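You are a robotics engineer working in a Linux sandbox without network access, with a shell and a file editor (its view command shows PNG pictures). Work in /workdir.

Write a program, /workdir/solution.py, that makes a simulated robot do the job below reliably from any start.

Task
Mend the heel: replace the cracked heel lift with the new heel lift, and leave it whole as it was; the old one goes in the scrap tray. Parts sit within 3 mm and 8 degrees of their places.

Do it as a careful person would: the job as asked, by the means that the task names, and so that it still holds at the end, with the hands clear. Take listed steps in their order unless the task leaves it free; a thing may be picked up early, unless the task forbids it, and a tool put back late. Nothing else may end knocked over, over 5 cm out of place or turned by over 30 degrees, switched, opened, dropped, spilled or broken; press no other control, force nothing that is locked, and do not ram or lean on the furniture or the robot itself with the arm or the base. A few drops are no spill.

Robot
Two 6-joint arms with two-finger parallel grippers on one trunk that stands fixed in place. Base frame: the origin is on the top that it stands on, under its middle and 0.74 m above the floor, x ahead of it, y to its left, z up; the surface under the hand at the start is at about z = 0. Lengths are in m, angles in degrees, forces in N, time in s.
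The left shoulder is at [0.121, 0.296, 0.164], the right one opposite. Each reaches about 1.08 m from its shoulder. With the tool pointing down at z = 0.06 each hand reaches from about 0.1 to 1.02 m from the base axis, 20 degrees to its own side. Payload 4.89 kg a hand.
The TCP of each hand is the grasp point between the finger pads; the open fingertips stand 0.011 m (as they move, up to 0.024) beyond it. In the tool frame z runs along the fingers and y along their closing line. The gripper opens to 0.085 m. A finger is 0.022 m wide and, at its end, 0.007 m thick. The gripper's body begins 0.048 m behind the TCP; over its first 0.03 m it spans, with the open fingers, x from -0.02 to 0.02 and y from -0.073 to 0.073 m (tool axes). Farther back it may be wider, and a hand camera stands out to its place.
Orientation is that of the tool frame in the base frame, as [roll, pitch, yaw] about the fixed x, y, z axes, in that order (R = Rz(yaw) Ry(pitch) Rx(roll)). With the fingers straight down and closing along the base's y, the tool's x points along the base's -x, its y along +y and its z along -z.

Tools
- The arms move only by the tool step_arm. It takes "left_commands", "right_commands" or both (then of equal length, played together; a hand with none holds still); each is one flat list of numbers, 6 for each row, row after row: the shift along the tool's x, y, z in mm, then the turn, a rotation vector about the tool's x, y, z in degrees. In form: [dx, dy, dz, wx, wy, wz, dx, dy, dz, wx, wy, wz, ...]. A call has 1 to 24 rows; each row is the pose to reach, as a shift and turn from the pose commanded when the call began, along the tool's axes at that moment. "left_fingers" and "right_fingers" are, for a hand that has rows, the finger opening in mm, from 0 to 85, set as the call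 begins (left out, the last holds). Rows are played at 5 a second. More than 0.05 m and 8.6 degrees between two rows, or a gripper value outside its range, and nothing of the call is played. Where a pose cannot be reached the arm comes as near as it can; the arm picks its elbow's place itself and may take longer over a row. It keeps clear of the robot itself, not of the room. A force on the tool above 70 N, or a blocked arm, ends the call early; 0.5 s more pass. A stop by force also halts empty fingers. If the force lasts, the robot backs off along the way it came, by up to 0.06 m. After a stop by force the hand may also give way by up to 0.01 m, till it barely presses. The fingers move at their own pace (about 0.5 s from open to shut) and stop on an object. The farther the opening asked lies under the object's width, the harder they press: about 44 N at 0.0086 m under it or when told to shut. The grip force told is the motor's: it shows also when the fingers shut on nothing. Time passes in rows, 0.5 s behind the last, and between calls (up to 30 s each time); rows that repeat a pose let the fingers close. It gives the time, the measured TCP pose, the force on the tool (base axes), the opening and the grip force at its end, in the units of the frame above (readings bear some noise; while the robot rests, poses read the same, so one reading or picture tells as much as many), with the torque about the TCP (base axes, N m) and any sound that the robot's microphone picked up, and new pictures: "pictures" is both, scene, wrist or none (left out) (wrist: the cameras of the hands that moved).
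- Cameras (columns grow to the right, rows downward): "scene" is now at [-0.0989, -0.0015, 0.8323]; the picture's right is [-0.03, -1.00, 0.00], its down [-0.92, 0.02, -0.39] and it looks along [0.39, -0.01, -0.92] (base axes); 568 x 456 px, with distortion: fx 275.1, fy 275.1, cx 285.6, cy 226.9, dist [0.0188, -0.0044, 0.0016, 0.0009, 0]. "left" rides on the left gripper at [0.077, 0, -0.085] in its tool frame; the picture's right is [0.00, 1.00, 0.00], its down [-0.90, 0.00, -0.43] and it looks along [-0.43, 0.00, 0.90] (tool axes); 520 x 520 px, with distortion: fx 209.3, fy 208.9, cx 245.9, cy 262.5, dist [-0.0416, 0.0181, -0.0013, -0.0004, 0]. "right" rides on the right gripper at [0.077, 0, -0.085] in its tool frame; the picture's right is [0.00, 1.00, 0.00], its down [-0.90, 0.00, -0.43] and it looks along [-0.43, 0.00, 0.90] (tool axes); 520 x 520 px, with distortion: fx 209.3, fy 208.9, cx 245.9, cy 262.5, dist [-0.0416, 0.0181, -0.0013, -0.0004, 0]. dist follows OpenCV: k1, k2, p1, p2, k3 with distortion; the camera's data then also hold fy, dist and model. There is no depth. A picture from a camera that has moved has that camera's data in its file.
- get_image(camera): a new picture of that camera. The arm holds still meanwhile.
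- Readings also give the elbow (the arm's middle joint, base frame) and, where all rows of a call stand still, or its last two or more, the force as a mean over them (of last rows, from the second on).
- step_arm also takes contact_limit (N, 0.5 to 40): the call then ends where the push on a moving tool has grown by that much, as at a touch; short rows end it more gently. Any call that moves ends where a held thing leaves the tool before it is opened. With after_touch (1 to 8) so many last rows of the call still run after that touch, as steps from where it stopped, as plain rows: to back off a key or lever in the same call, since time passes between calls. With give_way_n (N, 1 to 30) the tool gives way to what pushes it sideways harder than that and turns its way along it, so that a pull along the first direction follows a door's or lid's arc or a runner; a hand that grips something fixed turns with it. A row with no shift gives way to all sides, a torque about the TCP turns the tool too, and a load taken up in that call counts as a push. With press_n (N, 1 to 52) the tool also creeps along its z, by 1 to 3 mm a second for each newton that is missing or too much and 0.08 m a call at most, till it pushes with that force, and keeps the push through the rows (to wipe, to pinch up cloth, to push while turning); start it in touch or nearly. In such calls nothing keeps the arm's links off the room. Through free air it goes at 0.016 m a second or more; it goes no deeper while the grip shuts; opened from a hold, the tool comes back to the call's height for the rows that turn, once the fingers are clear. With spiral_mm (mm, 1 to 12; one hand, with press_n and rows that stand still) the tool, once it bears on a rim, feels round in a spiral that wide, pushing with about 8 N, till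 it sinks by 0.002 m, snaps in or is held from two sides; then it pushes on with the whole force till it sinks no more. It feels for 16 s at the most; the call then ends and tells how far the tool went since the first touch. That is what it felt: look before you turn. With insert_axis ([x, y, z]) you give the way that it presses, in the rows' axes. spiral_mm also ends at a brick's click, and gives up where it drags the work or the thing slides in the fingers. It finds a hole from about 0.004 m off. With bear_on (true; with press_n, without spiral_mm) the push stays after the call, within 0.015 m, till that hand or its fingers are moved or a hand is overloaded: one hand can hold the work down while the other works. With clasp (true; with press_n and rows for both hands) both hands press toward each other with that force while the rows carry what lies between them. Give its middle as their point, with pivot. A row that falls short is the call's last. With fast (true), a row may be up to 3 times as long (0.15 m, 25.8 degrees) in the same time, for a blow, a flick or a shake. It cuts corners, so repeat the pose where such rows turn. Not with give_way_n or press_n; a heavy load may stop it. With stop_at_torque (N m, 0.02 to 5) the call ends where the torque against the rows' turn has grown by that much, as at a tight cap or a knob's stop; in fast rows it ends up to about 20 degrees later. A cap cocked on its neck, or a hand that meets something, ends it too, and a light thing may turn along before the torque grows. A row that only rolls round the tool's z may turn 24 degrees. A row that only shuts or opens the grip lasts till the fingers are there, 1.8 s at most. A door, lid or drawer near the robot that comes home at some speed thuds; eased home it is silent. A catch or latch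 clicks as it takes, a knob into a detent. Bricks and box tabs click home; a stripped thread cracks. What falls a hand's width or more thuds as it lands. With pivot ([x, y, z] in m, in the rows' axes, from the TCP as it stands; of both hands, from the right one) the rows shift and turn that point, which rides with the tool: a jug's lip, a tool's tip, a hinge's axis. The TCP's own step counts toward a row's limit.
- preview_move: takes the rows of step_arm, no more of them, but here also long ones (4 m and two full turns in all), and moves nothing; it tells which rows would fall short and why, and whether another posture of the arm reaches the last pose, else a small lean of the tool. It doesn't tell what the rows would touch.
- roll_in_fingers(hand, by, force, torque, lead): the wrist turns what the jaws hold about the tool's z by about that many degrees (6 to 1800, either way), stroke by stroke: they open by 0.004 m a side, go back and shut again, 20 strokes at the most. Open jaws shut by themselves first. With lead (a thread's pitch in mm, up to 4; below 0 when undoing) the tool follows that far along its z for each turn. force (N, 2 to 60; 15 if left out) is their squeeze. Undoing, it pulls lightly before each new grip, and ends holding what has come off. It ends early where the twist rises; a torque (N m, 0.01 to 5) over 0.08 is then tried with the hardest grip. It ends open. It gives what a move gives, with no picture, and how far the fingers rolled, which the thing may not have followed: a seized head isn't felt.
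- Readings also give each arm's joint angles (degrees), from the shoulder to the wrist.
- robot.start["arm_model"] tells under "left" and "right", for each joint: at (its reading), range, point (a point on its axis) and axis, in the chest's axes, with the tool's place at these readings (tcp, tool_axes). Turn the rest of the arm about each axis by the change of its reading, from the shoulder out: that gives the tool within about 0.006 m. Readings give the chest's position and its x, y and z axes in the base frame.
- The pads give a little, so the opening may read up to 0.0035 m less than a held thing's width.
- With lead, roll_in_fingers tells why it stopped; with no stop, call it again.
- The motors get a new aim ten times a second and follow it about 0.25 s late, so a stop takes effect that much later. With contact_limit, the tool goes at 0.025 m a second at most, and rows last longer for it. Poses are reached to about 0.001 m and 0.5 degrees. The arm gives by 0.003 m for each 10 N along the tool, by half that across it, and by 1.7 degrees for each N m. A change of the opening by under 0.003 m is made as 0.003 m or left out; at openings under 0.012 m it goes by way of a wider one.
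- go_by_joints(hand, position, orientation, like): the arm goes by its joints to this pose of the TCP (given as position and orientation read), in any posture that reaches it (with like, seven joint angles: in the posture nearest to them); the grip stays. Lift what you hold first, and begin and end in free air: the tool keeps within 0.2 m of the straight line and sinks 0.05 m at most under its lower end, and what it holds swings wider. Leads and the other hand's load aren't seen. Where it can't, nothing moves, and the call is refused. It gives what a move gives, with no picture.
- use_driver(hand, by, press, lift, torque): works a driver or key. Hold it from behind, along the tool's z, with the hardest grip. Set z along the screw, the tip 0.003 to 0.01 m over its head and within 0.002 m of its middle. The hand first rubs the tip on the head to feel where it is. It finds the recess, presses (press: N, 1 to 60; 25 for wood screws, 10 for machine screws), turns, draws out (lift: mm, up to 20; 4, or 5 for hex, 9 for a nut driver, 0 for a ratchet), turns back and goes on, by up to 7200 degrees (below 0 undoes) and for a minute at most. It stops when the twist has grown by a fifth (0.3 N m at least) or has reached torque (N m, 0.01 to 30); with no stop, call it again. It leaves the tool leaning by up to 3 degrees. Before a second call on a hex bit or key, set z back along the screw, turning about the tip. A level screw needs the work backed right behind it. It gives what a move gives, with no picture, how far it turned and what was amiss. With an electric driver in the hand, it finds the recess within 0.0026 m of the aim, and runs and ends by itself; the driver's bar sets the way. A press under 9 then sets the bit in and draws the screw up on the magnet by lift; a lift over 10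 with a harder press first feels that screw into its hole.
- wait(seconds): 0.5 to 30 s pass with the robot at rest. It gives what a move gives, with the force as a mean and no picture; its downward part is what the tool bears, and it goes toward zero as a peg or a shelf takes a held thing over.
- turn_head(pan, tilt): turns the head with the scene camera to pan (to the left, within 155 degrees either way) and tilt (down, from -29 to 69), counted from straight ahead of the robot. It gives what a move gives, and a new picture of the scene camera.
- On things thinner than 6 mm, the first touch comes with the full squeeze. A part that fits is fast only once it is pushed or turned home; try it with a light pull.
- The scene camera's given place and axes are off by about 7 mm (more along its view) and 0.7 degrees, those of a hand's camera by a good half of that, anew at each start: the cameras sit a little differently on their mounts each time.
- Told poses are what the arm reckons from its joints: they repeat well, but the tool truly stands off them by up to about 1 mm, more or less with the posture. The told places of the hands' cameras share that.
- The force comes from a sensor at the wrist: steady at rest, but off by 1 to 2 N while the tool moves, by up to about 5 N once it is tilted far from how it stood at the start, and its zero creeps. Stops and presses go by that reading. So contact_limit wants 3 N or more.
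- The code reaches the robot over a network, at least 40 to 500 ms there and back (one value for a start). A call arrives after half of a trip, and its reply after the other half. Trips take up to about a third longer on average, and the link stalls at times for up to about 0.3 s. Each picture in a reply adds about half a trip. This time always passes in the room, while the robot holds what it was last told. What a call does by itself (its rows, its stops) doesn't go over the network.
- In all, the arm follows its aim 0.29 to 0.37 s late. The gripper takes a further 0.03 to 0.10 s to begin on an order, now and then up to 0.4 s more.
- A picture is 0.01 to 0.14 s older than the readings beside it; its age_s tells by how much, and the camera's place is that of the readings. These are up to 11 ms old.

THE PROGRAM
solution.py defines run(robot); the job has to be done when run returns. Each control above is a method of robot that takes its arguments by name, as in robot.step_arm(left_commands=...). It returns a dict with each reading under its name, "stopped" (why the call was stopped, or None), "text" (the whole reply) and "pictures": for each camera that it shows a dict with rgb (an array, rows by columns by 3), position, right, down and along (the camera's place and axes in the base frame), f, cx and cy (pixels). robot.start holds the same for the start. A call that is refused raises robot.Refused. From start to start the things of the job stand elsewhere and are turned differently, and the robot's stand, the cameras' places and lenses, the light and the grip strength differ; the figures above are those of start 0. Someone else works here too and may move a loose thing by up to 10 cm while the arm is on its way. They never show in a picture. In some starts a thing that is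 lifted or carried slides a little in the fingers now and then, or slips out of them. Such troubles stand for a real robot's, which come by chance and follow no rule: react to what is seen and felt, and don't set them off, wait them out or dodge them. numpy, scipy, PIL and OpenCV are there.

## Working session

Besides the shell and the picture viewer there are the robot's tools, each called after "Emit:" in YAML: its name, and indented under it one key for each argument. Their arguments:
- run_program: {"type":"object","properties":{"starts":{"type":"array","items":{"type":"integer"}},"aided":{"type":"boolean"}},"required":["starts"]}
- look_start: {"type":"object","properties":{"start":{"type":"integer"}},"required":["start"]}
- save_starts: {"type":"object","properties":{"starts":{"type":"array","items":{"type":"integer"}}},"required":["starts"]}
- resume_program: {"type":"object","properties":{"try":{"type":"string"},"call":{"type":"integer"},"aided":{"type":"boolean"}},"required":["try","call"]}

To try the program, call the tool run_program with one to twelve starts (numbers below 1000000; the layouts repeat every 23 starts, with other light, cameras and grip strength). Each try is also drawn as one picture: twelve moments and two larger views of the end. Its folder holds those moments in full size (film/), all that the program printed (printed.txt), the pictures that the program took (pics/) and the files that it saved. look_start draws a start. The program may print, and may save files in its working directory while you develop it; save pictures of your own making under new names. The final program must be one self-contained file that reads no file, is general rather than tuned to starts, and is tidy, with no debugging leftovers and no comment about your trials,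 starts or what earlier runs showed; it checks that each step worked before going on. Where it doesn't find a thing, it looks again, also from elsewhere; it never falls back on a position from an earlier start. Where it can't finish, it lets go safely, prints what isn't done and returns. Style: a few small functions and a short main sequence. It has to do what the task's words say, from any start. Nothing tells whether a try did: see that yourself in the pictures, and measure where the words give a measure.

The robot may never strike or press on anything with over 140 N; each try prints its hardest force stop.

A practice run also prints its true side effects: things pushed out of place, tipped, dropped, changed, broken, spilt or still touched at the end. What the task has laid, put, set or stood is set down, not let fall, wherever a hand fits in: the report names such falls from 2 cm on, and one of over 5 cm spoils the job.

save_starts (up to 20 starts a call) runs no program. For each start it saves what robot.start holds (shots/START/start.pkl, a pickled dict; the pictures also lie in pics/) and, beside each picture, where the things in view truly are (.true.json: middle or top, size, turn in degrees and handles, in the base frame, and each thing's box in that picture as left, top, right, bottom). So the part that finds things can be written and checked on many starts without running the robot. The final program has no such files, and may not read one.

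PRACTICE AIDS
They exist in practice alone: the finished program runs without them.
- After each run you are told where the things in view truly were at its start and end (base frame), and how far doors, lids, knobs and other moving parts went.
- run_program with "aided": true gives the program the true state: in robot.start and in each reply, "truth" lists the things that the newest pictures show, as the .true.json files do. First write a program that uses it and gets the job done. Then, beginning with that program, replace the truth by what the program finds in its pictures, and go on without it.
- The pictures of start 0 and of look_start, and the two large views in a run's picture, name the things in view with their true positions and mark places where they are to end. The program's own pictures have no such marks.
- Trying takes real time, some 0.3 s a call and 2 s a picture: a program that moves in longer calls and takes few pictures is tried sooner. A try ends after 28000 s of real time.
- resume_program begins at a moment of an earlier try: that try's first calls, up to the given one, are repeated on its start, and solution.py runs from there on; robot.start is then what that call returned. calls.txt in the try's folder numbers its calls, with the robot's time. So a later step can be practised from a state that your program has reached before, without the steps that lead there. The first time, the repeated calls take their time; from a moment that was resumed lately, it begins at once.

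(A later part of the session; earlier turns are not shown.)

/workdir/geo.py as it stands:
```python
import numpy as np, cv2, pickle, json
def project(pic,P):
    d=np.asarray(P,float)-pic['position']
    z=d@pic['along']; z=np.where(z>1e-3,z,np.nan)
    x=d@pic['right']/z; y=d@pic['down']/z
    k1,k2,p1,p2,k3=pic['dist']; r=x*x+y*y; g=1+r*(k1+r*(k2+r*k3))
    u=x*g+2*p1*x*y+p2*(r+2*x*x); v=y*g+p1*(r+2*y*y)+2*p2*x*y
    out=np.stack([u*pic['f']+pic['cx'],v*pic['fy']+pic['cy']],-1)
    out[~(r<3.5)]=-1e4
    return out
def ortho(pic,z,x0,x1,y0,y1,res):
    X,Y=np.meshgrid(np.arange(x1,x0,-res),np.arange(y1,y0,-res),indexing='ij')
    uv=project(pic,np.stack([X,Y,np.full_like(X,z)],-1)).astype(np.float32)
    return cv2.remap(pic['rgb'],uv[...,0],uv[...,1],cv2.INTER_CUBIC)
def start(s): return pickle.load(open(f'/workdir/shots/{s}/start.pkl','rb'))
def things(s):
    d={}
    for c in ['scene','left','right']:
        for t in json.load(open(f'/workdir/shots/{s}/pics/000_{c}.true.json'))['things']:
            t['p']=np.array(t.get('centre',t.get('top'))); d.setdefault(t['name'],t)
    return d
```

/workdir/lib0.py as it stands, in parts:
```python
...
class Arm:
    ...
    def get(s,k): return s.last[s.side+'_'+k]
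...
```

```bash
mkdir -p /workdir/src; cd /workdir; cat > src/a_head.py <<'E'
"""Replace the cracked lift in the heel of a shoe that stands sole up on a last.

The heel is a stack of D-shaped plates on two pins. The plates above the cracked lift are set
aside on the mat, the cracked lift goes into the scrap tray, the stack is built up again on the
new lift, and the rubber tip is pressed home.

Lengths are in m and angles in degrees, in the base frame.
A place is [x, y, z, yaw, pitch, roll]; a plate's is the middle of its top, x toward its flat edge.
A pose of a tool is [x, y, z, yaw, lean]; the lean is a turn about the fingers' closing line.
"""
from collections import namedtuple
from functools import partial
from itertools import product

import cv2
import numpy as np
from scipy import ndimage
from scipy.optimize import least_squares
from scipy.sparse.csgraph import dijkstra
from scipy.spatial.distance import cdist
from scipy.spatial.transform import Rotation

TIP, NARROW, MEDIUM = "rubber heel tip", "narrow heel lift", "medium heel lift"
CRACKED, NEW = "cracked heel lift", "new heel lift"
SHOE, TRAY, LEAFLET, MAT = "shoe", "scrap tray", "leaflet", "mat"

WIDTH = {TIP: 0.046, NARROW: 0.049, MEDIUM: 0.052, CRACKED: 0.055, NEW: 0.055}
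THICKNESS = 0.010
HEEL_HEIGHT = 0.175
PIN_LENGTH = 0.036
TRAY_HALF, TRAY_FLOOR, TRAY_RIM = (0.065, 0.055), 0.003, 0.025
LEAFLET_HALF, LEAFLET_HEIGHT = (0.21, 0.067), 0.265

# Bounds of log(red / green), log(blue / green) and log(green), counted from those of the mat.
COLOUR = {
    MAT: ((-0.40, -0.25, -1.6), (0.18, 0.12, 0.8)),
    TRAY: ((0.42, -4.00, -1.2), (1.10, -0.56, 1.0)),
    SHOE: ((0.45, -0.60, -0.4), (0.80, -0.24, 0.8)),
    NEW: ((0.48, -0.72, -0.7), (0.85, -0.28, 0.9)),
    NARROW: ((0.33, -0.38, -0.3), (0.55, -0.11, 1.2)),
    MEDIUM: ((0.60, -0.70, -1.8), (1.40, -0.14, -0.2)),
    CRACKED: ((0.27, -0.28, -1.2), (0.60, 0.06, 0.2)),
    TIP: ((0.24, -0.22, -2.6), (0.60, 0.14, -0.3)),
}
UP = np.array([0.0, 0.0, 1.0])


class Setback(Exception):
    """A step did not work and may be tried again."""


def wrap(angle):
    return (angle + 180.0) % 360.0 - 180.0


def place_at(x, y, z, yaw):
    return np.array([x, y, z, yaw, 0.0, 0.0])


def axes_of(place):
    return Rotation.from_euler("ZYX", place[3:], degrees=True).as_matrix()


def to_base(place, points):
    return np.asarray(points) @ axes_of(place).T + place[:3]


def shifted(place, by):
    """A place or pose, moved along the base's axes."""
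    return np.r_[place[:3] + by, place[3:]]


def apart(a, b):
    return float(np.linalg.norm(a[:2] - b[:2]))


E
cat > src/b_see.py <<'E'
# ---------------------------------------------------------------- seeing

class View:
    """A picture with its camera; mount is the camera's shift and turn in its own axes."""

    def __init__(self, picture, mount=np.zeros(6)):
        self.picture = picture
        self.rgb = cv2.GaussianBlur(np.asarray(picture["rgb"], np.float32), (0, 0), 0.7)
        red, green, blue = cv2.split(np.log(cv2.GaussianBlur(self.rgb, (0, 0), 0.7) + 3))
        tone = np.dstack([red - green, blue - green, green])
        teal = (tone[..., 0] < -0.1) & (tone[..., 0] + tone[..., 1] < -0.22) & (tone[..., 1] < 0.07)
        self.tone = tone - np.median(tone[teal] if teal.any() else tone.reshape(-1, 3), axis=0)
        self.remount(mount)

    def remount(self, mount):
        told = np.column_stack([self.picture[axis] for axis in ("right", "down", "along")])
        self.position = self.picture["position"] + told @ mount[:3]
        self.axes = told @ Rotation.from_rotvec(mount[3:], degrees=True).as_matrix()

    def project(self, points):
        local = (points - self.position) @ self.axes
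        depth = np.maximum(local[..., 2], 1e-3)
        x, y = np.clip(local[..., 0] / depth, -2, 2), np.clip(local[..., 1] / depth, -2, 2)
        lens = self.picture
        k1, k2, p1, p2, k3 = lens.get("dist", np.zeros(5))
        r2 = np.minimum(x * x + y * y, 3.5)
        radial = 1 + r2 * (k1 + r2 * (k2 + r2 * k3))
        u = x * radial + 2 * p1 * x * y + p2 * (r2 + 2 * x * x)
        v = y * radial + 2 * p2 * x * y + p1 * (r2 + 2 * y * y)
        return np.stack([u * lens["f"] + lens["cx"], v * lens.get("fy", lens["f"]) + lens["cy"]], -1)

    def shows(self, names, grid):
        """For each name, how far its colour is seen at the points of a grid (0 to 1)."""
        pixels = self.project(grid).astype(np.float32)
        masks = [cv2.inRange(self.tone, *COLOUR[name]).astype(np.float32) / 255 for name in names]
        return [cv2.remap(mask, pixels, None, cv2.INTER_LINEAR) for mask in masks]


def level_grid(middle, half, z, cell):
    x, y = (m + cell * np.arange(-round(h / cell), round(h / cell) + 1) for m, h in zip(middle, half))
    return np.stack(np.broadcast_arrays(x[:, None], y[None, :], z), -1)


def table_grid(z, cell=0.004):
    return level_grid((0.35, 0.1), (0.45, 0.8), z, cell)


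def plate_outline(width, x, y):
    """Signed distance from a plate's outline."""
    return np.where(x < 0, np.hypot(x, y), np.maximum(x, abs(y))) - width / 2


def box_outline(half, x, y):
    return np.maximum(abs(x) - half[0], abs(y) - half[1])


def forepart_outline(x, y):
    return (np.hypot((x - 0.148) / 0.072, y / 0.045) - 1) * 0.05


def stencil(outline, extent, yaw, cell):
    """Weights that add up to 1/2 inside an outline and to -1/2 in a band around it."""
    local = level_grid((0, 0), (extent, extent), 0.0, cell) @ axes_of(place_at(0, 0, 0, yaw))
    distance = outline(local[..., 0], local[..., 1])
    inside = np.clip(-distance / 0.004, 0, 1) * (distance > -0.03)
    around = np.clip(distance / 0.004, 0, 1) * (distance < 0.011)
    return (inside / inside.sum() - around / around.sum()).astype(np.float32) / 2


def best_match(grid, layers, extent, yaws):
    """Score and place at which outlines best fit their evidence; layers pairs the two."""
    cell = grid[1, 0, 0] - grid[0, 0, 0]
    best = (-np.inf, None)
    for yaw in yaws:
        score = np.mean([cv2.filter2D(evidence, -1, stencil(outline, extent, yaw, cell),
                                      borderType=cv2.BORDER_REPLICATE)
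                         for evidence, outline in layers], axis=0)
        peak = np.unravel_index(score.argmax(), score.shape)
        if score[peak] > best[0]:
            best = (float(score[peak]), place_at(*grid[peak], yaw))
    return best


def evidence_of(view, name, grid):
    """1 where a thing's colour is seen, -1 on bare ground, near 0 where it may be hidden."""
    own, mat, tray = view.shows((name, MAT, TRAY), grid)
    return own - (1 - own) * (0.2 + 0.8 * np.maximum(mat, tray))


def match_shoe(view):
    grid = table_grid(HEEL_HEIGHT - 0.005)
    tip = 2 * view.shows([TIP], grid)[0] - 1
    layers = [(tip, partial(plate_outline, WIDTH[TIP])), (evidence_of(view, SHOE, grid), forepart_outline)]
    return best_match(grid, layers, 0.24, range(-180, 180, 5))


def match_tray(view):
    grid = table_grid(0.7 * TRAY_RIM)
    layers = [(evidence_of(view, TRAY, grid), partial(box_outline, TRAY_HALF))]
    return best_match(grid, layers, 0.105, range(-90, 90, 5))


def match_leaflet(bare):
    """The leaflet faces the robot and hides a long box of the mat from all sides."""
    layers = [(1 - 2 * bare, partial(box_outline, LEAFLET_HALF))]
    return best_match(table_grid(0.0), layers, 0.24, range(-150, -29, 2))


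def match_plate(view, name, grid, yaws=range(-180, 180, 10), taken=()):
    """Best match for a plate on a grid, leaving out the places that other plates have taken."""
    evidence = evidence_of(view, name, grid)
    for other in taken:
        evidence[np.linalg.norm(grid - other[:3], axis=-1) < 0.022] = -1
    return best_match(grid, [(evidence, partial(plate_outline, WIDTH[name]))], 0.055, yaws)


def plate_rim(width):
    """Points along the top edge of a plate, and their outward directions."""
    arc = np.radians(np.linspace(90, 270, 31))
    round_end = np.column_stack([np.cos(arc), np.sin(arc)])
    sides = [(along, side) for side in (1, -1) for along in np.linspace(0.08, 0.9, 10)]
    flat_end = [(1, across) for across in np.linspace(-0.88, 0.88, 18)]
    points = np.vstack([round_end, sides, flat_end]) * width / 2
    outward = np.vstack([round_end, [(0, side) for _, side in sides], [(1, 0)] * len(flat_end)])
    return np.pad(points, ((0, 0), (0, 1))), np.pad(outward, ((0, 0), (0, 1)))


Edges = namedtuple("Edges", "points pixels normals found")


def find_edges(view, name, place, reach):
    """The sharpest change of colour within reach pixels of each point of a plate's silhouette."""
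    points, outward = plate_rim(WIDTH[name])
    wall_seen = np.sum((view.position - to_base(place, points)) * (outward @ axes_of(place).T), 1) > 0
    points = points - np.outer(wall_seen, THICKNESS * UP)
    pixels = view.project(to_base(place, points))
    along = view.project(to_base(place, points + 1e-4 * np.cross(UP, outward))) - pixels
    normals = along[:, ::-1] * (-1, 1) / (np.linalg.norm(along, axis=1, keepdims=True) + 1e-12)
    steps = np.arange(-reach - 2, reach + 2.01, 0.125)
    lines = (pixels[:, None] + steps[:, None] * normals[:, None]).astype(np.float32)
    profiles = cv2.remap(view.rgb, lines, None, cv2.INTER_CUBIC, borderMode=cv2.BORDER_REPLICATE)
    slope = ndimage.gaussian_filter1d(profiles, 4, axis=1, order=1)[:, 16:-16]
    sharpness = np.linalg.norm(slope - 0.6 * slope.mean(axis=2, keepdims=True), axis=2)
    peak = sharpness.argmax(axis=1)
    found = (peak > 0) & (peak < sharpness.shape[1] - 1) & (sharpness.max(axis=1) > 0.2)
    return Edges(points, pixels + steps[16 + peak, None] * normals, normals, found)


def edge_errors(view, place, edges):
    offsets = view.project(to_base(place, edges.points)) - edges.pixels
    return np.sum(offsets * edges.normals, axis=1) * edges.found


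def fit_plate(view, name, guess, freedom):
    """Fit a plate's place to its edges; also gives the share of its silhouette that agrees.

    freedom tells how far the plate may be off the guess along its own axes and in its angles.
    """
    def moved(change):
        return np.r_[to_base(guess, change[:3] * freedom[:3]), guess[3:] + change[3:] * freedom[3:]]

    change = np.zeros(6)
    for reach in (5, 4, 3, 2):
        edges = find_edges(view, name, moved(change), reach)
        change = least_squares(lambda c: np.r_[edge_errors(view, moved(c), edges), 0.5 * c],
                               change, loss="cauchy", f_scale=reach / 4).x
    agrees = edges.found & (abs(edge_errors(view, moved(change), edges)) < 0.8)
    return float(agrees.mean()), moved(change)


def calibrate(views, places, height):
    """The camera's mount and the tip's place from several views of it, its height being known."""
    spread = np.array([0.005, 0.005, 0.01, 0.5, 0.5, 0.5])
    sightings = [(view, find_edges(view, TIP, place, 2)) for view, place in zip(views, places)]

    def errors(unknown):
        place = place_at(unknown[6], unknown[7], height, unknown[8])
        for view in views:
            view.remount(unknown[:6])
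        return np.concatenate([edge_errors(view, place, edges) for view, edges in sightings]
                              + [0.5 * unknown[:6] / spread])

    fit = least_squares(errors, np.r_[np.zeros(6), places[0][[0, 1, 3]]], loss="soft_l1", f_scale=0.4,
                        x_scale=np.r_[spread, 0.005, 0.005, 1.0])
    return fit.x[:6], place_at(fit.x[6], fit.x[7], height, fit.x[8]), float(np.mean(abs(fit.fun)))


E
cat src/a_head.py src/b_see.py > sol.py; cat > t_see.py <<'E'
from sol import *
import geo,time
np.set_printoptions(suppress=True,linewidth=200)
def e(m,t,sym=360,off=(0,0,0)):
    s,p=m; q=to_base(place_at(*t['p'],t['yaw']),off)
    return '%.2f %3d %3d'%(s,min(999,1000*apart(p,q)),(p[3]-t['yaw']+sym/2)%sym-sym/2)
for s in range(23):
    t0=time.time()
    st=geo.start(s);T=geo.things(s);V=[View(st['pictures'][c]) for c in ('scene','right','left')]
    bare=np.max([v.shows([MAT],table_grid(0.))[0] for v in V],0)
    print('%2d'%s,'shoe',' |'.join(e(match_shoe(v),T[TIP]) for v in V),' tray',' |'.join(e(match_tray(v),T['heel scrap'],180) for v in V),' new',' |'.join(e(match_plate(v,NEW,table_grid(.005,.003)),T[NEW]) for v in V),' leaf',e(match_leaflet(bare),T[LEAFLET],off=(0,-.0295,0)),'%.1f'%(time.time()-t0))
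E
python3 t_see.py
```

```text
 0 shoe 0.70  16   0 |0.78   8   0 |0.54   4 105  tray 0.68  28  88 |0.83   7  -2 |0.43  19   3  new 0.85  14  -3 |0.93   7  -3 |0.43 145  -3  leaf 0.50 127   1 2.6
 1 shoe 0.74   2   0 |0.41 106 -15 |0.74   6   0  tray 0.81  11  -1 |0.85   2  -1 |0.54   2  -1  new 0.79  11   2 |0.84   2 -88 |0.49 125 -158  leaf 0.53   4  -1 2.6
 2 shoe 0.71   6   0 |0.78   2   0 |0.40 656 -15  tray 0.80  16   0 |0.75   6   0 |0.21 673 -70  new 0.86  12   0 |0.91   4   0 |0.30 291 -30  leaf 0.62   2   0 2.6
 3 shoe 0.76   4   0 |0.40 162  70 |0.35 522  45  tray 0.52  10 -85 |0.88   7   0 |0.22  31  10  new 0.67  15 -15 |0.73  14  -5 |0.28 436 -165  leaf 0.56   7   0 2.6
 4 shoe 0.75  28   0 |0.44 101 -25 |0.38 103  75  tray 0.72  26   0 |0.73   3   0 |0.18 722  15  new 0.79  26  -5 |0.71   6  -5 |0.43 610 165  leaf 0.56  33   0 2.7
 5 shoe 0.70  11   0 |0.78   6   0 |0.40  90  30  tray 0.81  20  -3 |0.86   1   2 |0.20 548 -53  new 0.60  16  -1 |0.94   3  -1 |0.53 111  59  leaf 0.59   5   1 2.6
 6 shoe 0.76   2   0 |0.43  14  -5 |0.71   6   0  tray 0.75   6   1 |0.72  11   1 |0.26 366  11  new 0.65   8  -2 |0.57  10 -112 |0.58   6  88  leaf 0.51   4   0 2.7
 7 shoe 0.76  11   0 |0.45 139   5 |0.48   5 -150  tray 0.70  10   0 |0.83   4   0 |0.45  18   0  new 0.84   7   2 |0.79   5  92 |0.47 612 -58  leaf 0.50   9   1 2.6
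 8 shoe 0.77   4   0 |0.77  16   0 |0.40   8 -155  tray 0.71  11 -88 |0.85   9  -3 |0.43   5   2  new 0.91   2   0 |0.62  18  90 |0.49 103 110  leaf 0.56   5  -1 2.6
 9 shoe 0.74  12   0 |0.46 129  80 |0.39 103 -135  tray 0.69   9  -1 |0.62   1  -1 |0.21 548  -6  new 0.79  11   5 |0.46 227 -165 |0.31 568 -75  leaf 0.57   8   1 2.5
10 shoe 0.73  19   0 |0.44   8   0 |0.49   7 -110  tray 0.64  10 -89 |0.87   6   1 |0.24 351  61  new 0.77  18   1 |0.58   9 -89 |0.45 606  21  leaf 0.55  22   0 2.6
11 shoe 0.73  12   0 |0.37 137  45 |0.71   4   5  tray 0.59   2 -82 |0.78  16  -2 |0.69  18  88  new 0.50 139 -125 |0.90  15  -5 |0.93   3  -5  leaf 0.51  13   0 2.6
12 shoe 0.75   7   0 |0.72  10   0 |0.67   1   0  tray 0.72   3   0 |0.25  11 -90 |0.26 407  75  new 0.76   7   0 |0.52 105  90 |0.46 197 110  leaf 0.49   5  -3 2.7
13 shoe 0.78   2   0 |0.44 135  65 |0.41  91  85  tray 0.79   1  -2 |0.20 360  58 |0.20 610  63  new 0.81   5  -3 |0.33 354 -43 |0.33 503 137  leaf 0.55   4   1 2.9
14 shoe 0.70   7   0 |0.75  12   0 |0.43 647  -5  tray 0.75   5   3 |0.68   7   3 |0.21 464  78  new 0.84   9   1 |0.61 271  41 |0.39 479 -89  leaf 0.46  11  -1 3.0
15 shoe 0.76  13   0 |0.80   1   0 |0.52   7   5  tray 0.75  20   1 |0.86   1   1 |0.49  22   1  new 0.82  19   1 |0.73   9   1 |0.48 588 -129  leaf 0.62  10   0 2.9
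16 shoe 0.75  15   0 |0.82   2   0 |0.46   7 -155  tray 0.80  14   2 |0.87   1   2 |0.22 354  -8  new 0.74  18 -96 |0.89   4   4 |0.88   4  -6  leaf 0.60  20   0 2.9
17 shoe 0.69   2   0 |0.83   2   0 |0.49  10 -145  tray 0.68   8   2 |0.73   8   2 |0.24 367  -3  new 0.86   6  -1 |0.93   3  -1 |0.52 140 -41  leaf 0.56   7  -1 3.1
18 shoe 0.74   8   0 |0.38 565 -125 |0.42 137 -145  tray 0.74  10   2 |0.85   5  -3 |0.20 427 -33  new 0.86  13  -1 |0.55 208 169 |0.27 646 -171  leaf 0.53  13   1 3.1
19 shoe 0.77  12   0 |0.43 121  60 |0.39 100  75  tray 0.72  13   2 |0.90   5   2 |0.21 318 -43  new 0.86  12   0 |0.68   9 -100 |0.31 297  40  leaf 0.54   9   0 3.1
20 shoe 0.76  11   0 |0.42 151  15 |0.38 387 -55  tray 0.70  15 -90 |0.77   2   0 |0.60  18   5  new 0.86   8   4 |0.58 169  74 |0.38 203  94  leaf 0.55   1  -1 3.0
21 shoe 0.74   4   0 |0.78   2   0 |0.49  13  90  tray 0.66  22 -88 |0.89   3   2 |0.46  29  17  new 0.79   5   6 |0.92   2  -4 |0.45 512 106  leaf 0.56 500   8 3.0
22 shoe 0.74  25   0 |0.45 166  15 |0.40  87  45  tray 0.67  30  -2 |0.76   6  -2 |0.28  25  88  new 0.79  29  -2 |0.55 252 -102 |0.32 694  38  leaf 0.44  58  -1 3.1
```

```bash
cd /workdir; cat > src/c_room.py <<'E'
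# ---------------------------------------------------------------- keeping clear

UPPER_ARM, FOREARM, SIDE_OFFSET, WRIST_LINK, HAND_LENGTH = 0.425, 0.392, 0.134, 0.100, 0.242
Box = namedtuple("Box", "place half rounding")


def box_on(place, middle, half, rounding=0.0, pitch=0.0, roll=0.0):
    return Box(np.r_[to_base(place, middle), place[3], pitch, roll], np.array(half), rounding)


def on_mat(place):
    return place_at(place[0], place[1], 0.0, place[3])


def fixed_boxes():
    """The robot's head post, and the nearest that a wall can stand to the right and ahead."""
    origin = place_at(0, 0, 0, 0)
    return [box_on(origin, (0, 0, -0.02), (0, 0, 0.045), 0.062),
            box_on(origin, (-0.03, 0, 0.112), (0.097, 0.025, 0.014), 0.012),
            box_on(origin, (-0.06, 0, 0.45), (0, 0, 0.36), 0.042, pitch=-9),
            box_on(origin, (-0.12, 0, 0.83), (0, 0, 0), 0.11),
            box_on(origin, (0, -1.51, 0), (2, 1, 2)), box_on(origin, (1.72, 0, 0), (1, 2, 2))]


def shoe_boxes(heel):
    foot = on_mat(heel)
    return [box_on(foot, (0.022, 0, 0.004), (0.04, 0.04, 0.002), 0.006),
            box_on(foot, (0.022, 0, 0.04), (0, 0, 0.04), 0.022),
            box_on(foot, (0.008, 0, 0.105), (0.028, 0.013, 0.008), 0.02),
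            box_on(foot, (0, 0, 0.15), (0.022, 0.022, 0.021), 0.005),
            box_on(foot, (0.08, 0, 0.123), (0.04, 0.023, 0.012), 0.012, pitch=-24),
            box_on(foot, (0.145, 0, 0.147), (0.025, 0.033, 0.009), 0.012),
            box_on(foot, (0.18, 0, 0.153), (0.01, 0.021, 0.004), 0.012),
            box_on(foot, (0.2, 0, 0.157), (0.01, 0.006, 0), 0.012)]


def tray_boxes(tray):
    (a, b), h = TRAY_HALF, TRAY_RIM / 2
    walls = [((s * a, 0, h), (0.002, b, h)) for s in (1, -1)] + [((0, s * b, h), (a, 0.002, h)) for s in (1, -1)]
    return [box_on(on_mat(tray), middle, half) for middle, half in walls]


def leaflet_boxes(leaflet):
    (a, b), h = LEAFLET_HALF, LEAFLET_HEIGHT / 2
    slope = np.degrees(np.arctan2(h, b))
    return [box_on(on_mat(leaflet), (0, 0, h), (a, np.hypot(b, h), 0), 0.012, roll=slope),
            box_on(on_mat(leaflet), (0, 0.03, 0), (a, b + 0.03, 0), 0.012)]


def tool_axes(poses):
    poses = np.asarray(poses, float)
    angles = np.stack([poses[..., 3], 180 + poses[..., 4]], -1)
    return Rotation.from_euler("ZY", angles, degrees=True).as_matrix()


def finger_reach(opening):
    """How far the fingertips stand beyond the TCP; they swing forward as they close."""
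    return np.sqrt(0.0572 ** 2 - (opening / 2 - 0.0055) ** 2) - 0.0327


def hand_balls(opening, laden):
    """Rows of x, y, z (tool frame) and radius that cover the hand and a plate that it holds."""
    gap, tip = opening / 2, finger_reach(opening)
    finger = [(x, gap + 0.0035, tip - 0.004, 0.005) for x in (-0.007, 0.007)]
    finger += [(0, gap + 0.004, tip - back, 0.013) for back in (0.018, 0.034)]
    finger += [(0, gap + 0.016, tip - 0.054, 0.02), (0, gap, tip - 0.06, 0.022), (0, 0.054, -0.07, 0.021)]
    balls = [(x, side * y, z, radius) for x, y, z, radius in finger for side in (1, -1)]
    balls += [(0, 0, z, 0.04) for z in (-0.08, -0.105, -0.13, -0.155, -0.18)]
    balls += [(0.083, 0, -0.097, 0.025), (0.055, 0, -0.11, 0.016), (-0.037, 0, -0.1, 0.03)]
    if laden:
        balls += [(x, y, tip, 0.013) for x in (-0.02, 0.014) for y in (-0.018, 0.018)]
    return np.array(balls)


def arm_balls(arm, poses):
    """Balls that cover the arm's lower and upper links at each pose, and whether it gets there."""
    axes = tool_axes(poses)
    wrist = poses[:, :3] - HAND_LENGTH * axes[:, :, 2]
    radius, bearing = arm.bearing(wrist)
    ahead = np.column_stack([np.cos(bearing), np.sin(bearing), 0 * bearing])
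    aside = arm.sense * np.cross(ahead, UP)
    link = arm.sense * np.cross(aside, axes[:, :, 2])
    link /= np.linalg.norm(link, axis=1, keepdims=True)
    cuff = wrist - WRIST_LINK * link - SIDE_OFFSET * aside
    out, high = np.sum((cuff - arm.base) * ahead, axis=1), cuff[:, 2] - arm.base[2]
    span = np.hypot(out, high)
    rise = np.arctan2(high, out) + np.arccos(np.clip(
        (UPPER_ARM ** 2 + span ** 2 - FOREARM ** 2) / (2 * UPPER_ARM * span), -1, 1))
    elbow = arm.base + UPPER_ARM * (np.cos(rise)[:, None] * ahead + np.sin(rise)[:, None] * UP)
    unwound = np.sum(axes[:, :, 0] * link, axis=1) < np.cos(np.radians(10))
    reachable = unwound & (radius > 0.2) & (span > 0.15) & (span < 0.805) & (rise < 2.7)

    def rod(start, end, count, thickness):
        return [np.column_stack([start + t * (end - start), np.full(len(poses), thickness)])
                for t in np.linspace(0, 1, count)]

    base = arm.base + 0 * aside
    lower = (rod(base - 0.14 * UP, base, 3, 0.085) + rod(base, base + 0.15 * aside, 4, 0.08)
             + rod(base + 0.138 * aside, elbow + 0.138 * aside, 9, 0.066))
    upper = (rod(elbow + 0.02 * aside, elbow + 0.15 * aside, 4, 0.064) + rod(elbow, cuff, 10, 0.048)
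             + rod(cuff - 0.015 * aside, cuff + SIDE_OFFSET * aside, 5, 0.05)
             + rod(wrist - 0.12 * link, wrist, 4, 0.05) + rod(wrist - 0.02 * axes[:, :, 2], wrist, 1, 0.05))
    return np.stack(lower, 1), np.stack(upper, 1), reachable


def body_balls(arm, poses, hand):
    lower, upper, reachable = arm_balls(arm, poses)
    middles = poses[:, None, :3] + np.einsum("nij,mj->nmi", tool_axes(poses), hand[:, :3])
    placed = np.dstack([middles, np.broadcast_to(hand[:, 3], middles.shape[:2])])
    return lower, upper, placed, reachable


def gap_between(balls, others):
    distance = np.linalg.norm(balls[:, :, None, :3] - others[:, None, :, :3], axis=-1)
    return (distance - balls[:, :, None, 3] - others[:, None, :, 3]).min(axis=(1, 2))


def gap_to_box(balls, box):
    beyond = abs((balls[..., :3] - box.place[:3]) @ axes_of(box.place)) - box.half
    return (np.linalg.norm(np.maximum(beyond, 0), axis=-1) - box.rounding - balls[..., 3]).min(axis=1)


def clearance(arm, hand, boxes, other_arm, poses):
    """The least gap that the arm leaves at each pose; below 0 also where it cannot get there."""
    lower, upper, placed, reachable = body_balls(arm, np.atleast_2d(poses), hand)
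    moving = np.concatenate([upper, placed], axis=1)
    to_other = cdist(moving[..., :3].reshape(-1, 3), other_arm[:, :3]) - other_arm[:, 3]
    bulky = moving[:, moving[0, :, 3] > 0.015]
    gaps = [gap_to_box(moving, box) for box in boxes]
    gaps += [gap_between(placed, lower), (bulky[..., 2] - bulky[..., 3]).min(axis=1),
             (to_other.min(axis=1).reshape(moving.shape[:2]) - moving[..., 3]).min(axis=1)]
    return np.where(reachable, np.min(gaps, axis=0), -1.0)


TRAVEL = np.array([1, 1, 1, 0.002, 0.004])  # how far the hand sweeps for each unit of a pose


def ways_out(pose):
    backed = [shifted(pose, -back * tool_axes(pose)[:, 2]) for back in ((0, 0.06, 0.12) if abs(pose[4]) > 8 else (0,))]
    return backed[1:] + [np.r_[p[:2], z, p[3:]] for p in backed for z in (0.09, 0.24, 0.34, 0.44) if z > p[2] + 0.01]


def plan_path(gap_at, start, goal):
    """Poses that lead from start to goal in straight legs, with as much room as can be had."""
    between = [np.r_[x, y, z, (start[3:] + goal[3:]) / 2]
               for x, y, z in product((0.2, 0.33, 0.46), np.arange(-0.25, 0.7, 0.15), (0.24, 0.34, 0.44, 0.6))]
    nodes = np.array([start, goal] + ways_out(start) + ways_out(goal) + between)
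    gaps = gap_at(nodes)

    def leg_is_clear(a, b, margin):
        poses = np.linspace(a, b, 2 + int(np.linalg.norm((b - a) * TRAVEL) / 0.015))
        eased = gaps[:2] - 0.002 + 0.25 * cdist(poses * TRAVEL, nodes[:2] * TRAVEL)
        return np.all(gap_at(poses) >= np.minimum(margin, eased.min(axis=1)))

    for margin in (0.025, 0.012, 0.004):
        usable = nodes[(gaps >= margin / 2) | (np.arange(len(nodes)) < 2)]
        cost = cdist(usable * TRAVEL, usable * TRAVEL) + 0.05
        checked = {}
        while len(checked) < 250:
            before = dijkstra(cost, indices=0, return_predecessors=True)[1]
            if before[1] < 0:
                break
            route = [1]
            while route[0] != 0:
                route.insert(0, before[route[0]])
            for leg in zip(route, route[1:]):
                if leg not in checked:
                    checked[leg] = leg_is_clear(usable[leg[0]], usable[leg[1]], margin)
                if not checked[leg]:
                    cost[leg] = 0
                    break
            else:
                return list(usable[route[1:]])
    return None


Grip = namedtuple("Grip", "arm turn lean")
FINGER_CLEAR = 0.002  # fingertips above a plate's underside
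FINGER_PLAY = 0.016  # opening beyond a plate's width


def grip_pose(name, place, grip):
    """The tool pose that holds a plate by its edge, a little toward its flat end."""
    pose = np.r_[to_base(place, (0.003, 0, FINGER_CLEAR - THICKNESS)), place[3] + 180 + grip.turn, grip.lean]
    lowest = (-0.011 * np.sign(grip.lean), 0, finger_reach(WIDTH[name]))
    return grip.arm.unwound(shifted(pose, -tool_axes(pose) @ lowest))


def backed_off(pose, by=0.04):
    return shifted(pose, -by * tool_axes(pose)[:, 2])


E
cat > t_room.py <<'E'
from sol import *
import geo,time
np.set_printoptions(suppress=True,linewidth=200,precision=3)
class Arm:
    def __init__(s,side):
        s.side=side;s.sense=1 if side=='left' else -1;s.base=np.array([.06,.42*s.sense,.164])
    def bearing(s,wrist):
        x,y=(wrist-s.base)[...,:2].T; r=np.hypot(x,y)
        return r,np.arctan2(y,x)+s.sense*np.arcsin(np.minimum(1,SIDE_OFFSET/r))
    def unwound(s,pose):
        b=np.degrees(s.bearing(pose[:3]-HAND_LENGTH*tool_axes(pose)[:,2])[1])
        return np.r_[pose[:3],b+wrap(pose[3]-b),pose[4]]
L,R=Arm('left'),Arm('right')
def balls(a,p): return np.concatenate(body_balls(a,p[None],hand_balls(.085,0))[:3],1)[0]
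print(arm_balls(L,np.array([[.1499,.1204,.1295,-100,-40]]))[1][0,4],'want -0.295 .448 .397')
park={R:np.array([.2,-.13,.66,30,0]),L:np.array([.2,.13,.66,-30,0])}
print(arm_balls(R,park[R][None])[1][0,[4,13]],np.degrees(R.bearing(park[R][:3])[1]),arm_balls(R,park[R][None])[2])
for s in range(23):
    t0=time.time()
    st=geo.start(s);T=geo.things(s);P=lambda n:place_at(*T[n]['p'],T[n]['yaw'])
    leaf=P(LEAFLET);leaf[:3]=to_base(leaf,(0,-.0295,0))
    boxes=fixed_boxes()+shoe_boxes(P(TIP))+tray_boxes(P('heel scrap'))+leaflet_boxes(leaf)
    gap=lambda a,o,laden=0:partial(clearance,a,hand_balls(o,laden),boxes,balls(*((R,park[R]) if a is L else (L,park[L]))))
    r0=np.r_[st['right_position'],0,0];l0=np.r_[st['left_position'],0,0]
    g=partial(clearance,R,hand_balls(.085,0),boxes,balls(L,l0))
    path=plan_path(g,r0,park[R])
    print(s,'park',g(r0),g(park[R]),None if path is None else len(path),end=' ')
    print('heel',[(a.side[0],t,int(1000*gap(a,.071)(backed_off(grip_pose(TIP,shifted(P(TIP),.005*UP),Grip(a,t,0)),.05))[0])) for a in (L,R) for t in (0,180)])
    out=[]
    for lean,a,turn in product((0,15,-15,30,-30,45,-42,60),(L,R),(0,180,90,-90)):
        p=grip_pose(NEW,shifted(P(NEW),.005*UP),Grip(a,turn,lean)); c=gap(a,.071)(np.array([p,backed_off(p)])).min()
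        if c>0.004: out.append((a.side[0],turn,lean,int(c*1000)))
    print('   new',out[:7],len(out))
    out=[]
    for a in (L,R):
        t=P('heel scrap')
        out.append([int(1000*gap(a,.065)(np.array([p,backed_off(p)])).min()) for y in range(0,360,45) for p in [grip_pose(NEW,place_at(t[0],t[1],.013,t[3]+y),Grip(a,0,0))]])
    print('   tray',out,'%.1f'%(time.time()-t0))
E
cat src/a_head.py src/b_see.py src/c_room.py > sol.py; python3 t_room.py
```

```text
[-0.291  0.455  0.401  0.048] want -0.295 .448 .397
[[ 0.029 -0.446  0.587  0.048]
 [ 0.208 -0.297  0.902  0.048]] 39.64099569809775 [ True]
0 park [0.08] [0.016] 2 heel [('l', 0, 48), ('l', 180, 48), ('r', 0, 48), ('r', 180, 48)]
   new [('l', 0, 0, 10), ('l', 180, 0, 10), ('l', 90, 0, 10), ('l', -90, 0, 10), ('l', 180, 15, 40), ('l', 90, 15, 28), ('l', -90, 15, 17)] 24
   tray [[-51, -50, -49, -48, -49, -1000, -52, -53], [3, 12, 13, 12, 3, 12, 13, 12]] 0.2
1 park [0.078] [0.016] 2 heel [('l', 0, 48), ('l', 180, 48), ('r', 0, 48), ('r', 180, 48)]
   new [('r', 180, -42, 15)] 1
   tray [[3, 12, 13, 12, 3, 12, 13, 12], [1, 0, -1, -1, 0, 0, 2, 2]] 0.2
2 park [0.074] [0.016] 2 heel [('l', 0, 48), ('l', 180, 48), ('r', 0, 48), ('r', 180, 48)]
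   new [('l', 90, 0, 9), ('l', -90, 0, 9), ('r', 90, 0, 9), ('r', -90, 0, 9), ('l', 90, 15, 13), ('r', 90, 15, 15), ('l', 180, -15, 18)] 20
   tray [[3, 12, 13, 12, 3, 12, 13, 12], [-22, -23, -24, -24, -23, -21, -20, -20]] 0.2
3 park [0.04] [0.016] 2 heel [('l', 0, 48), ('l', 180, 48), ('r', 0, 48), ('r', 180, 48)]
   new [('l', 0, 0, 4), ('l', 90, 0, 4), ('l', -90, 15, 9), ('l', 0, -15, 18), ('l', 90, -15, 15), ('l', 180, 30, 20), ('l', 0, -30, 24)] 12
   tray [[3, -3, 5, -12, 1, -30, -20, -14], [3, -3, 5, -12, 1, -30, -20, -14]] 0.2
4 park [0.094] [0.016] 2 heel [('l', 0, 48), ('l', 180, 48), ('r', 0, 48), ('r', 180, 48)]
   new [('l', 0, -30, 17), ('r', 0, -30, 17), ('l', 180, 45, 13), ('l', 90, -42, 8), ('r', 90, -42, 8), ('l', -90, 60, 6), ('r', -90, 60, 6)] 7
   tray [[3, 12, 13, 12, 3, 12, 13, 12], [-36, -35, -34, -34, -35, -37, -38, -38]] 0.2
5 park [0.063] [0.016] 2 heel [('l', 0, 48), ('l', 180, 48), ('r', 0, 48), ('r', 180, 48)]
   new [('l', 180, 0, 16), ('l', -90, 0, 6), ('r', 0, 0, 16), ('r', 180, 0, 16), ('r', -90, 0, 6), ('l', 180, 15, 28), ('l', 90, 15, 5)] 19
   tray [[-1000, -14, -13, -11, -10, -9, -10, -12], [3, 12, 13, 12, 3, 12, 13, 12]] 0.1
6 park [0.064] [0.016] 2 heel [('l', 0, 48), ('l', 180, 48), ('r', 0, 48), ('r', 180, 48)]
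   new [] 0
   tray [[3, -1000, 13, 12, 3, 12, 13, 12], [-14, -13, -12, -12, -13, -15, -15, -15]] 0.2
7 park [0.039] [0.016] 2 heel [('l', 0, 48), ('l', 180, 48), ('r', 0, 48), ('r', 180, 48)]
   new [('l', 0, 0, 16), ('l', 180, 0, 40), ('l', -90, 0, 34), ('l', 0, 15, 38), ('l', 180, 15, 26), ('l', -90, 15, 32), ('l', 180, -15, 40)] 15
   tray [[-12, -7, -10, -3, -31, -5, -9, 0], [-12, -7, -10, -3, -31, -5, -9, 0]] 0.2
8 park [0.078] [0.016] 2 heel [('l', 0, 48), ('l', 180, 48), ('r', 0, 48), ('r', 180, 48)]
   new [('l', 90, -15, 16), ('r', 90, -15, 8), ('l', 0, 30, 5), ('l', -90, 30, 19), ('r', 0, 30, 5), ('r', -90, 30, 17), ('l', 90, -30, 19)] 14
   tray [[3, -1000, 4, -7, -20, -29, 0, -7], [3, -8, 4, -7, -20, -29, 0, -7]] 0.2
9 park [0.091] [0.016] 2 heel [('l', 0, 48), ('l', 180, 48), ('r', 0, 48), ('r', 180, 48)]
   new [('l', 180, -15, 6), ('l', 0, 30, 10), ('l', 180, -30, 18), ('l', 0, 45, 17), ('r', 0, 45, 17)] 5
   tray [[1, 12, 13, 12, -1000, 12, 13, 8], [1, 12, 13, 12, 3, 12, -1000, 8]] 0.2
10 park [0.057] [0.016] 2 heel [('l', 0, 48), ('l', 180, 48), ('r', 0, 48), ('r', 180, 48)]
   new [] 0
   tray [[3, 12, 13, 12, 3, 12, 13, 12], [3, 12, 13, 12, -1000, 12, 13, 12]] 0.2
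11 park [-0.022] [0.016] 2 heel [('l', 0, 48), ('l', 180, 48), ('r', 0, 9), ('r', 180, 9)]
   new [('l', -90, 15, 5), ('r', -90, 15, 5), ('l', 90, -15, 5), ('r', 90, -15, 5), ('l', -90, 30, 10), ('r', -90, 30, 10), ('l', 90, -30, 10)] 10
   tray [[-10, 1, -18, -9, -11, -3, -31, -3], [-10, 1, -18, -9, -1000, -3, -31, -3]] 0.2
12 park [0.073] [0.016] 2 heel [('l', 0, 48), ('l', 180, 48), ('r', 0, 48), ('r', 180, 48)]
   new [('l', 90, -30, 22), ('r', 90, -30, 22), ('l', -90, 45, 7), ('r', -90, 45, 7), ('l', 180, -42, 9), ('l', 90, -42, 9), ('r', 90, -42, 9)] 9
   tray [[3, 3, 11, -3, -13, -43, -23, -3], [-1000, -1000, -1000, -1000, -1000, -1000, -1000, -1000]] 0.2
13 park [0.072] [0.016] 2 heel [('l', 0, 48), ('l', 180, 48), ('r', 0, 48), ('r', 180, 48)]
   new [('l', 0, 0, 40), ('l', 180, 0, 40), ('l', 90, 0, 40), ('l', -90, 0, 40), ('l', 0, 15, 14), ('l', 180, 15, 40), ('l', 90, 15, 36)] 29
   tray [[3, -3, -5, -5, -1000, -30, -15, -6], [3, -3, -5, -5, -4, -30, -15, -6]] 0.2
14 park [0.088] [0.016] 2 heel [('l', 0, 48), ('l', 180, 48), ('r', 0, 48), ('r', 180, 48)]
   new [('l', 0, 0, 4), ('l', -90, 0, 8), ('r', 0, 0, 4), ('r', -90, 0, 8), ('l', 180, 15, 9), ('l', 0, -15, 12), ('r', -90, -15, 6)] 7
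   tray [[-10, -1, -7, 3, -31, 0, -8, 8], [-10, -1, -7, -1000, -31, 0, -8, 8]] 0.2
15 park [0.071] [0.016] 2 heel [('l', 0, 48), ('l', 180, 48), ('r', 0, 48), ('r', 180, 48)]
   new [('l', 0, 0, 19), ('l', 180, 0, 19), ('r', 0, 0, 14), ('r', 180, 0, 14), ('l', 0, 15, 5), ('l', 180, 15, 29), ('l', -90, 15, 10)] 18
   tray [[-1, 2, 13, 5, 3, 5, 11, -27], [-1, 2, 13, 5, 3, 5, 11, -27]] 0.2
16 park [0.087] [0.016] 2 heel [('l', 0, 48), ('l', 180, 48), ('r', 0, 48), ('r', 180, 48)]
   new [('l', 0, 0, 18), ('l', 180, 0, 18), ('l', -90, 0, 26), ('r', 0, 0, 18), ('r', 180, 0, 18), ('r', -90, 0, 26), ('l', 0, 15, 25)] 35
   tray [[3, 12, 13, 12, 3, 12, 13, 12], [3, 12, 13, -1000, 3, 12, 13, 12]] 0.2
17 park [0.057] [0.016] 2 heel [('l', 0, 48), ('l', 180, 48), ('r', 0, 48), ('r', 180, 48)]
   new [('l', 0, 0, 32), ('l', 180, 0, 40), ('l', 90, 0, 40), ('r', 180, 0, 13), ('r', 90, 0, 13), ('r', -90, 0, 13), ('l', 0, 15, 40)] 38
   tray [[3, 12, 13, 12, 3, 12, 13, 12], [3, 12, 13, -1000, 3, 12, 13, 12]] 0.2
18 park [0.085] [0.016] 2 heel [('l', 0, 48), ('l', 180, 48), ('r', 0, 48), ('r', 180, 48)]
   new [('l', 0, 0, 25), ('l', 180, 0, 25), ('l', 90, 0, 24), ('l', -90, 0, 25), ('l', 0, 15, 15), ('l', 180, 15, 31), ('l', 90, 15, 40)] 18
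   tray [[3, 12, 13, 12, 3, 12, 13, 12], [3, 12, -1000, 12, 3, 12, 13, 12]] 0.2
19 park [0.084] [0.016] 2 heel [('l', 0, 48), ('l', 180, 48), ('r', 0, 48), ('r', 180, 48)]
   new [('l', 0, 0, 4), ('l', 180, 0, 40), ('l', 90, 0, 34), ('l', -90, 0, 5), ('l', 0, 15, 25), ('l', 90, 15, 17), ('l', -90, 15, 30)] 18
   tray [[3, 12, 13, 12, 3, 12, 13, 12], [3, 12, -1000, 12, 3, 12, 13, 12]] 0.2
20 park [0.04] [0.016] 2 heel [('l', 0, 48), ('l', 180, 48), ('r', 0, 48), ('r', 180, 48)]
   new [('l', 0, 0, 40), ('l', 180, 0, 40), ('l', 90, 0, 40), ('l', -90, 0, 40), ('l', 0, 15, 24), ('l', 180, 15, 40), ('l', 90, 15, 6)] 28
   tray [[3, 12, 13, 12, 2, -17, 13, 12], [3, 12, 13, 12, 2, -17, 13, 12]] 0.2
21 park [0.058] [0.016] 2 heel [('l', 0, 48), ('l', 180, 48), ('r', 0, 48), ('r', 180, 48)]
   new [('l', 0, 0, 40), ('l', 180, 0, 23), ('l', 90, 0, 40), ('l', -90, 0, 40), ('r', 0, 0, 33), ('r', 180, 0, 23), ('r', -90, 0, 33)] 31
   tray [[-32, -32, -31, -29, -28, -28, -29, -31], [3, 12, 13, 4, 3, 12, 13, 12]] 0.1
22 park [0.046] [0.016] 2 heel [('l', 0, 48), ('l', 180, 48), ('r', 0, 48), ('r', 180, 48)]
   new [('l', 90, 0, 26), ('l', -90, 0, 26), ('r', 90, 0, 26), ('r', -90, 0, 26), ('l', 0, 15, 11), ('l', 180, 15, 11), ('l', 90, 15, 27)] 30
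   tray [[3, -1000, 4, 4, 3, -4, 8, 8], [3, 12, 13, 12, 3, -4, 13, 12]] 0.2
```

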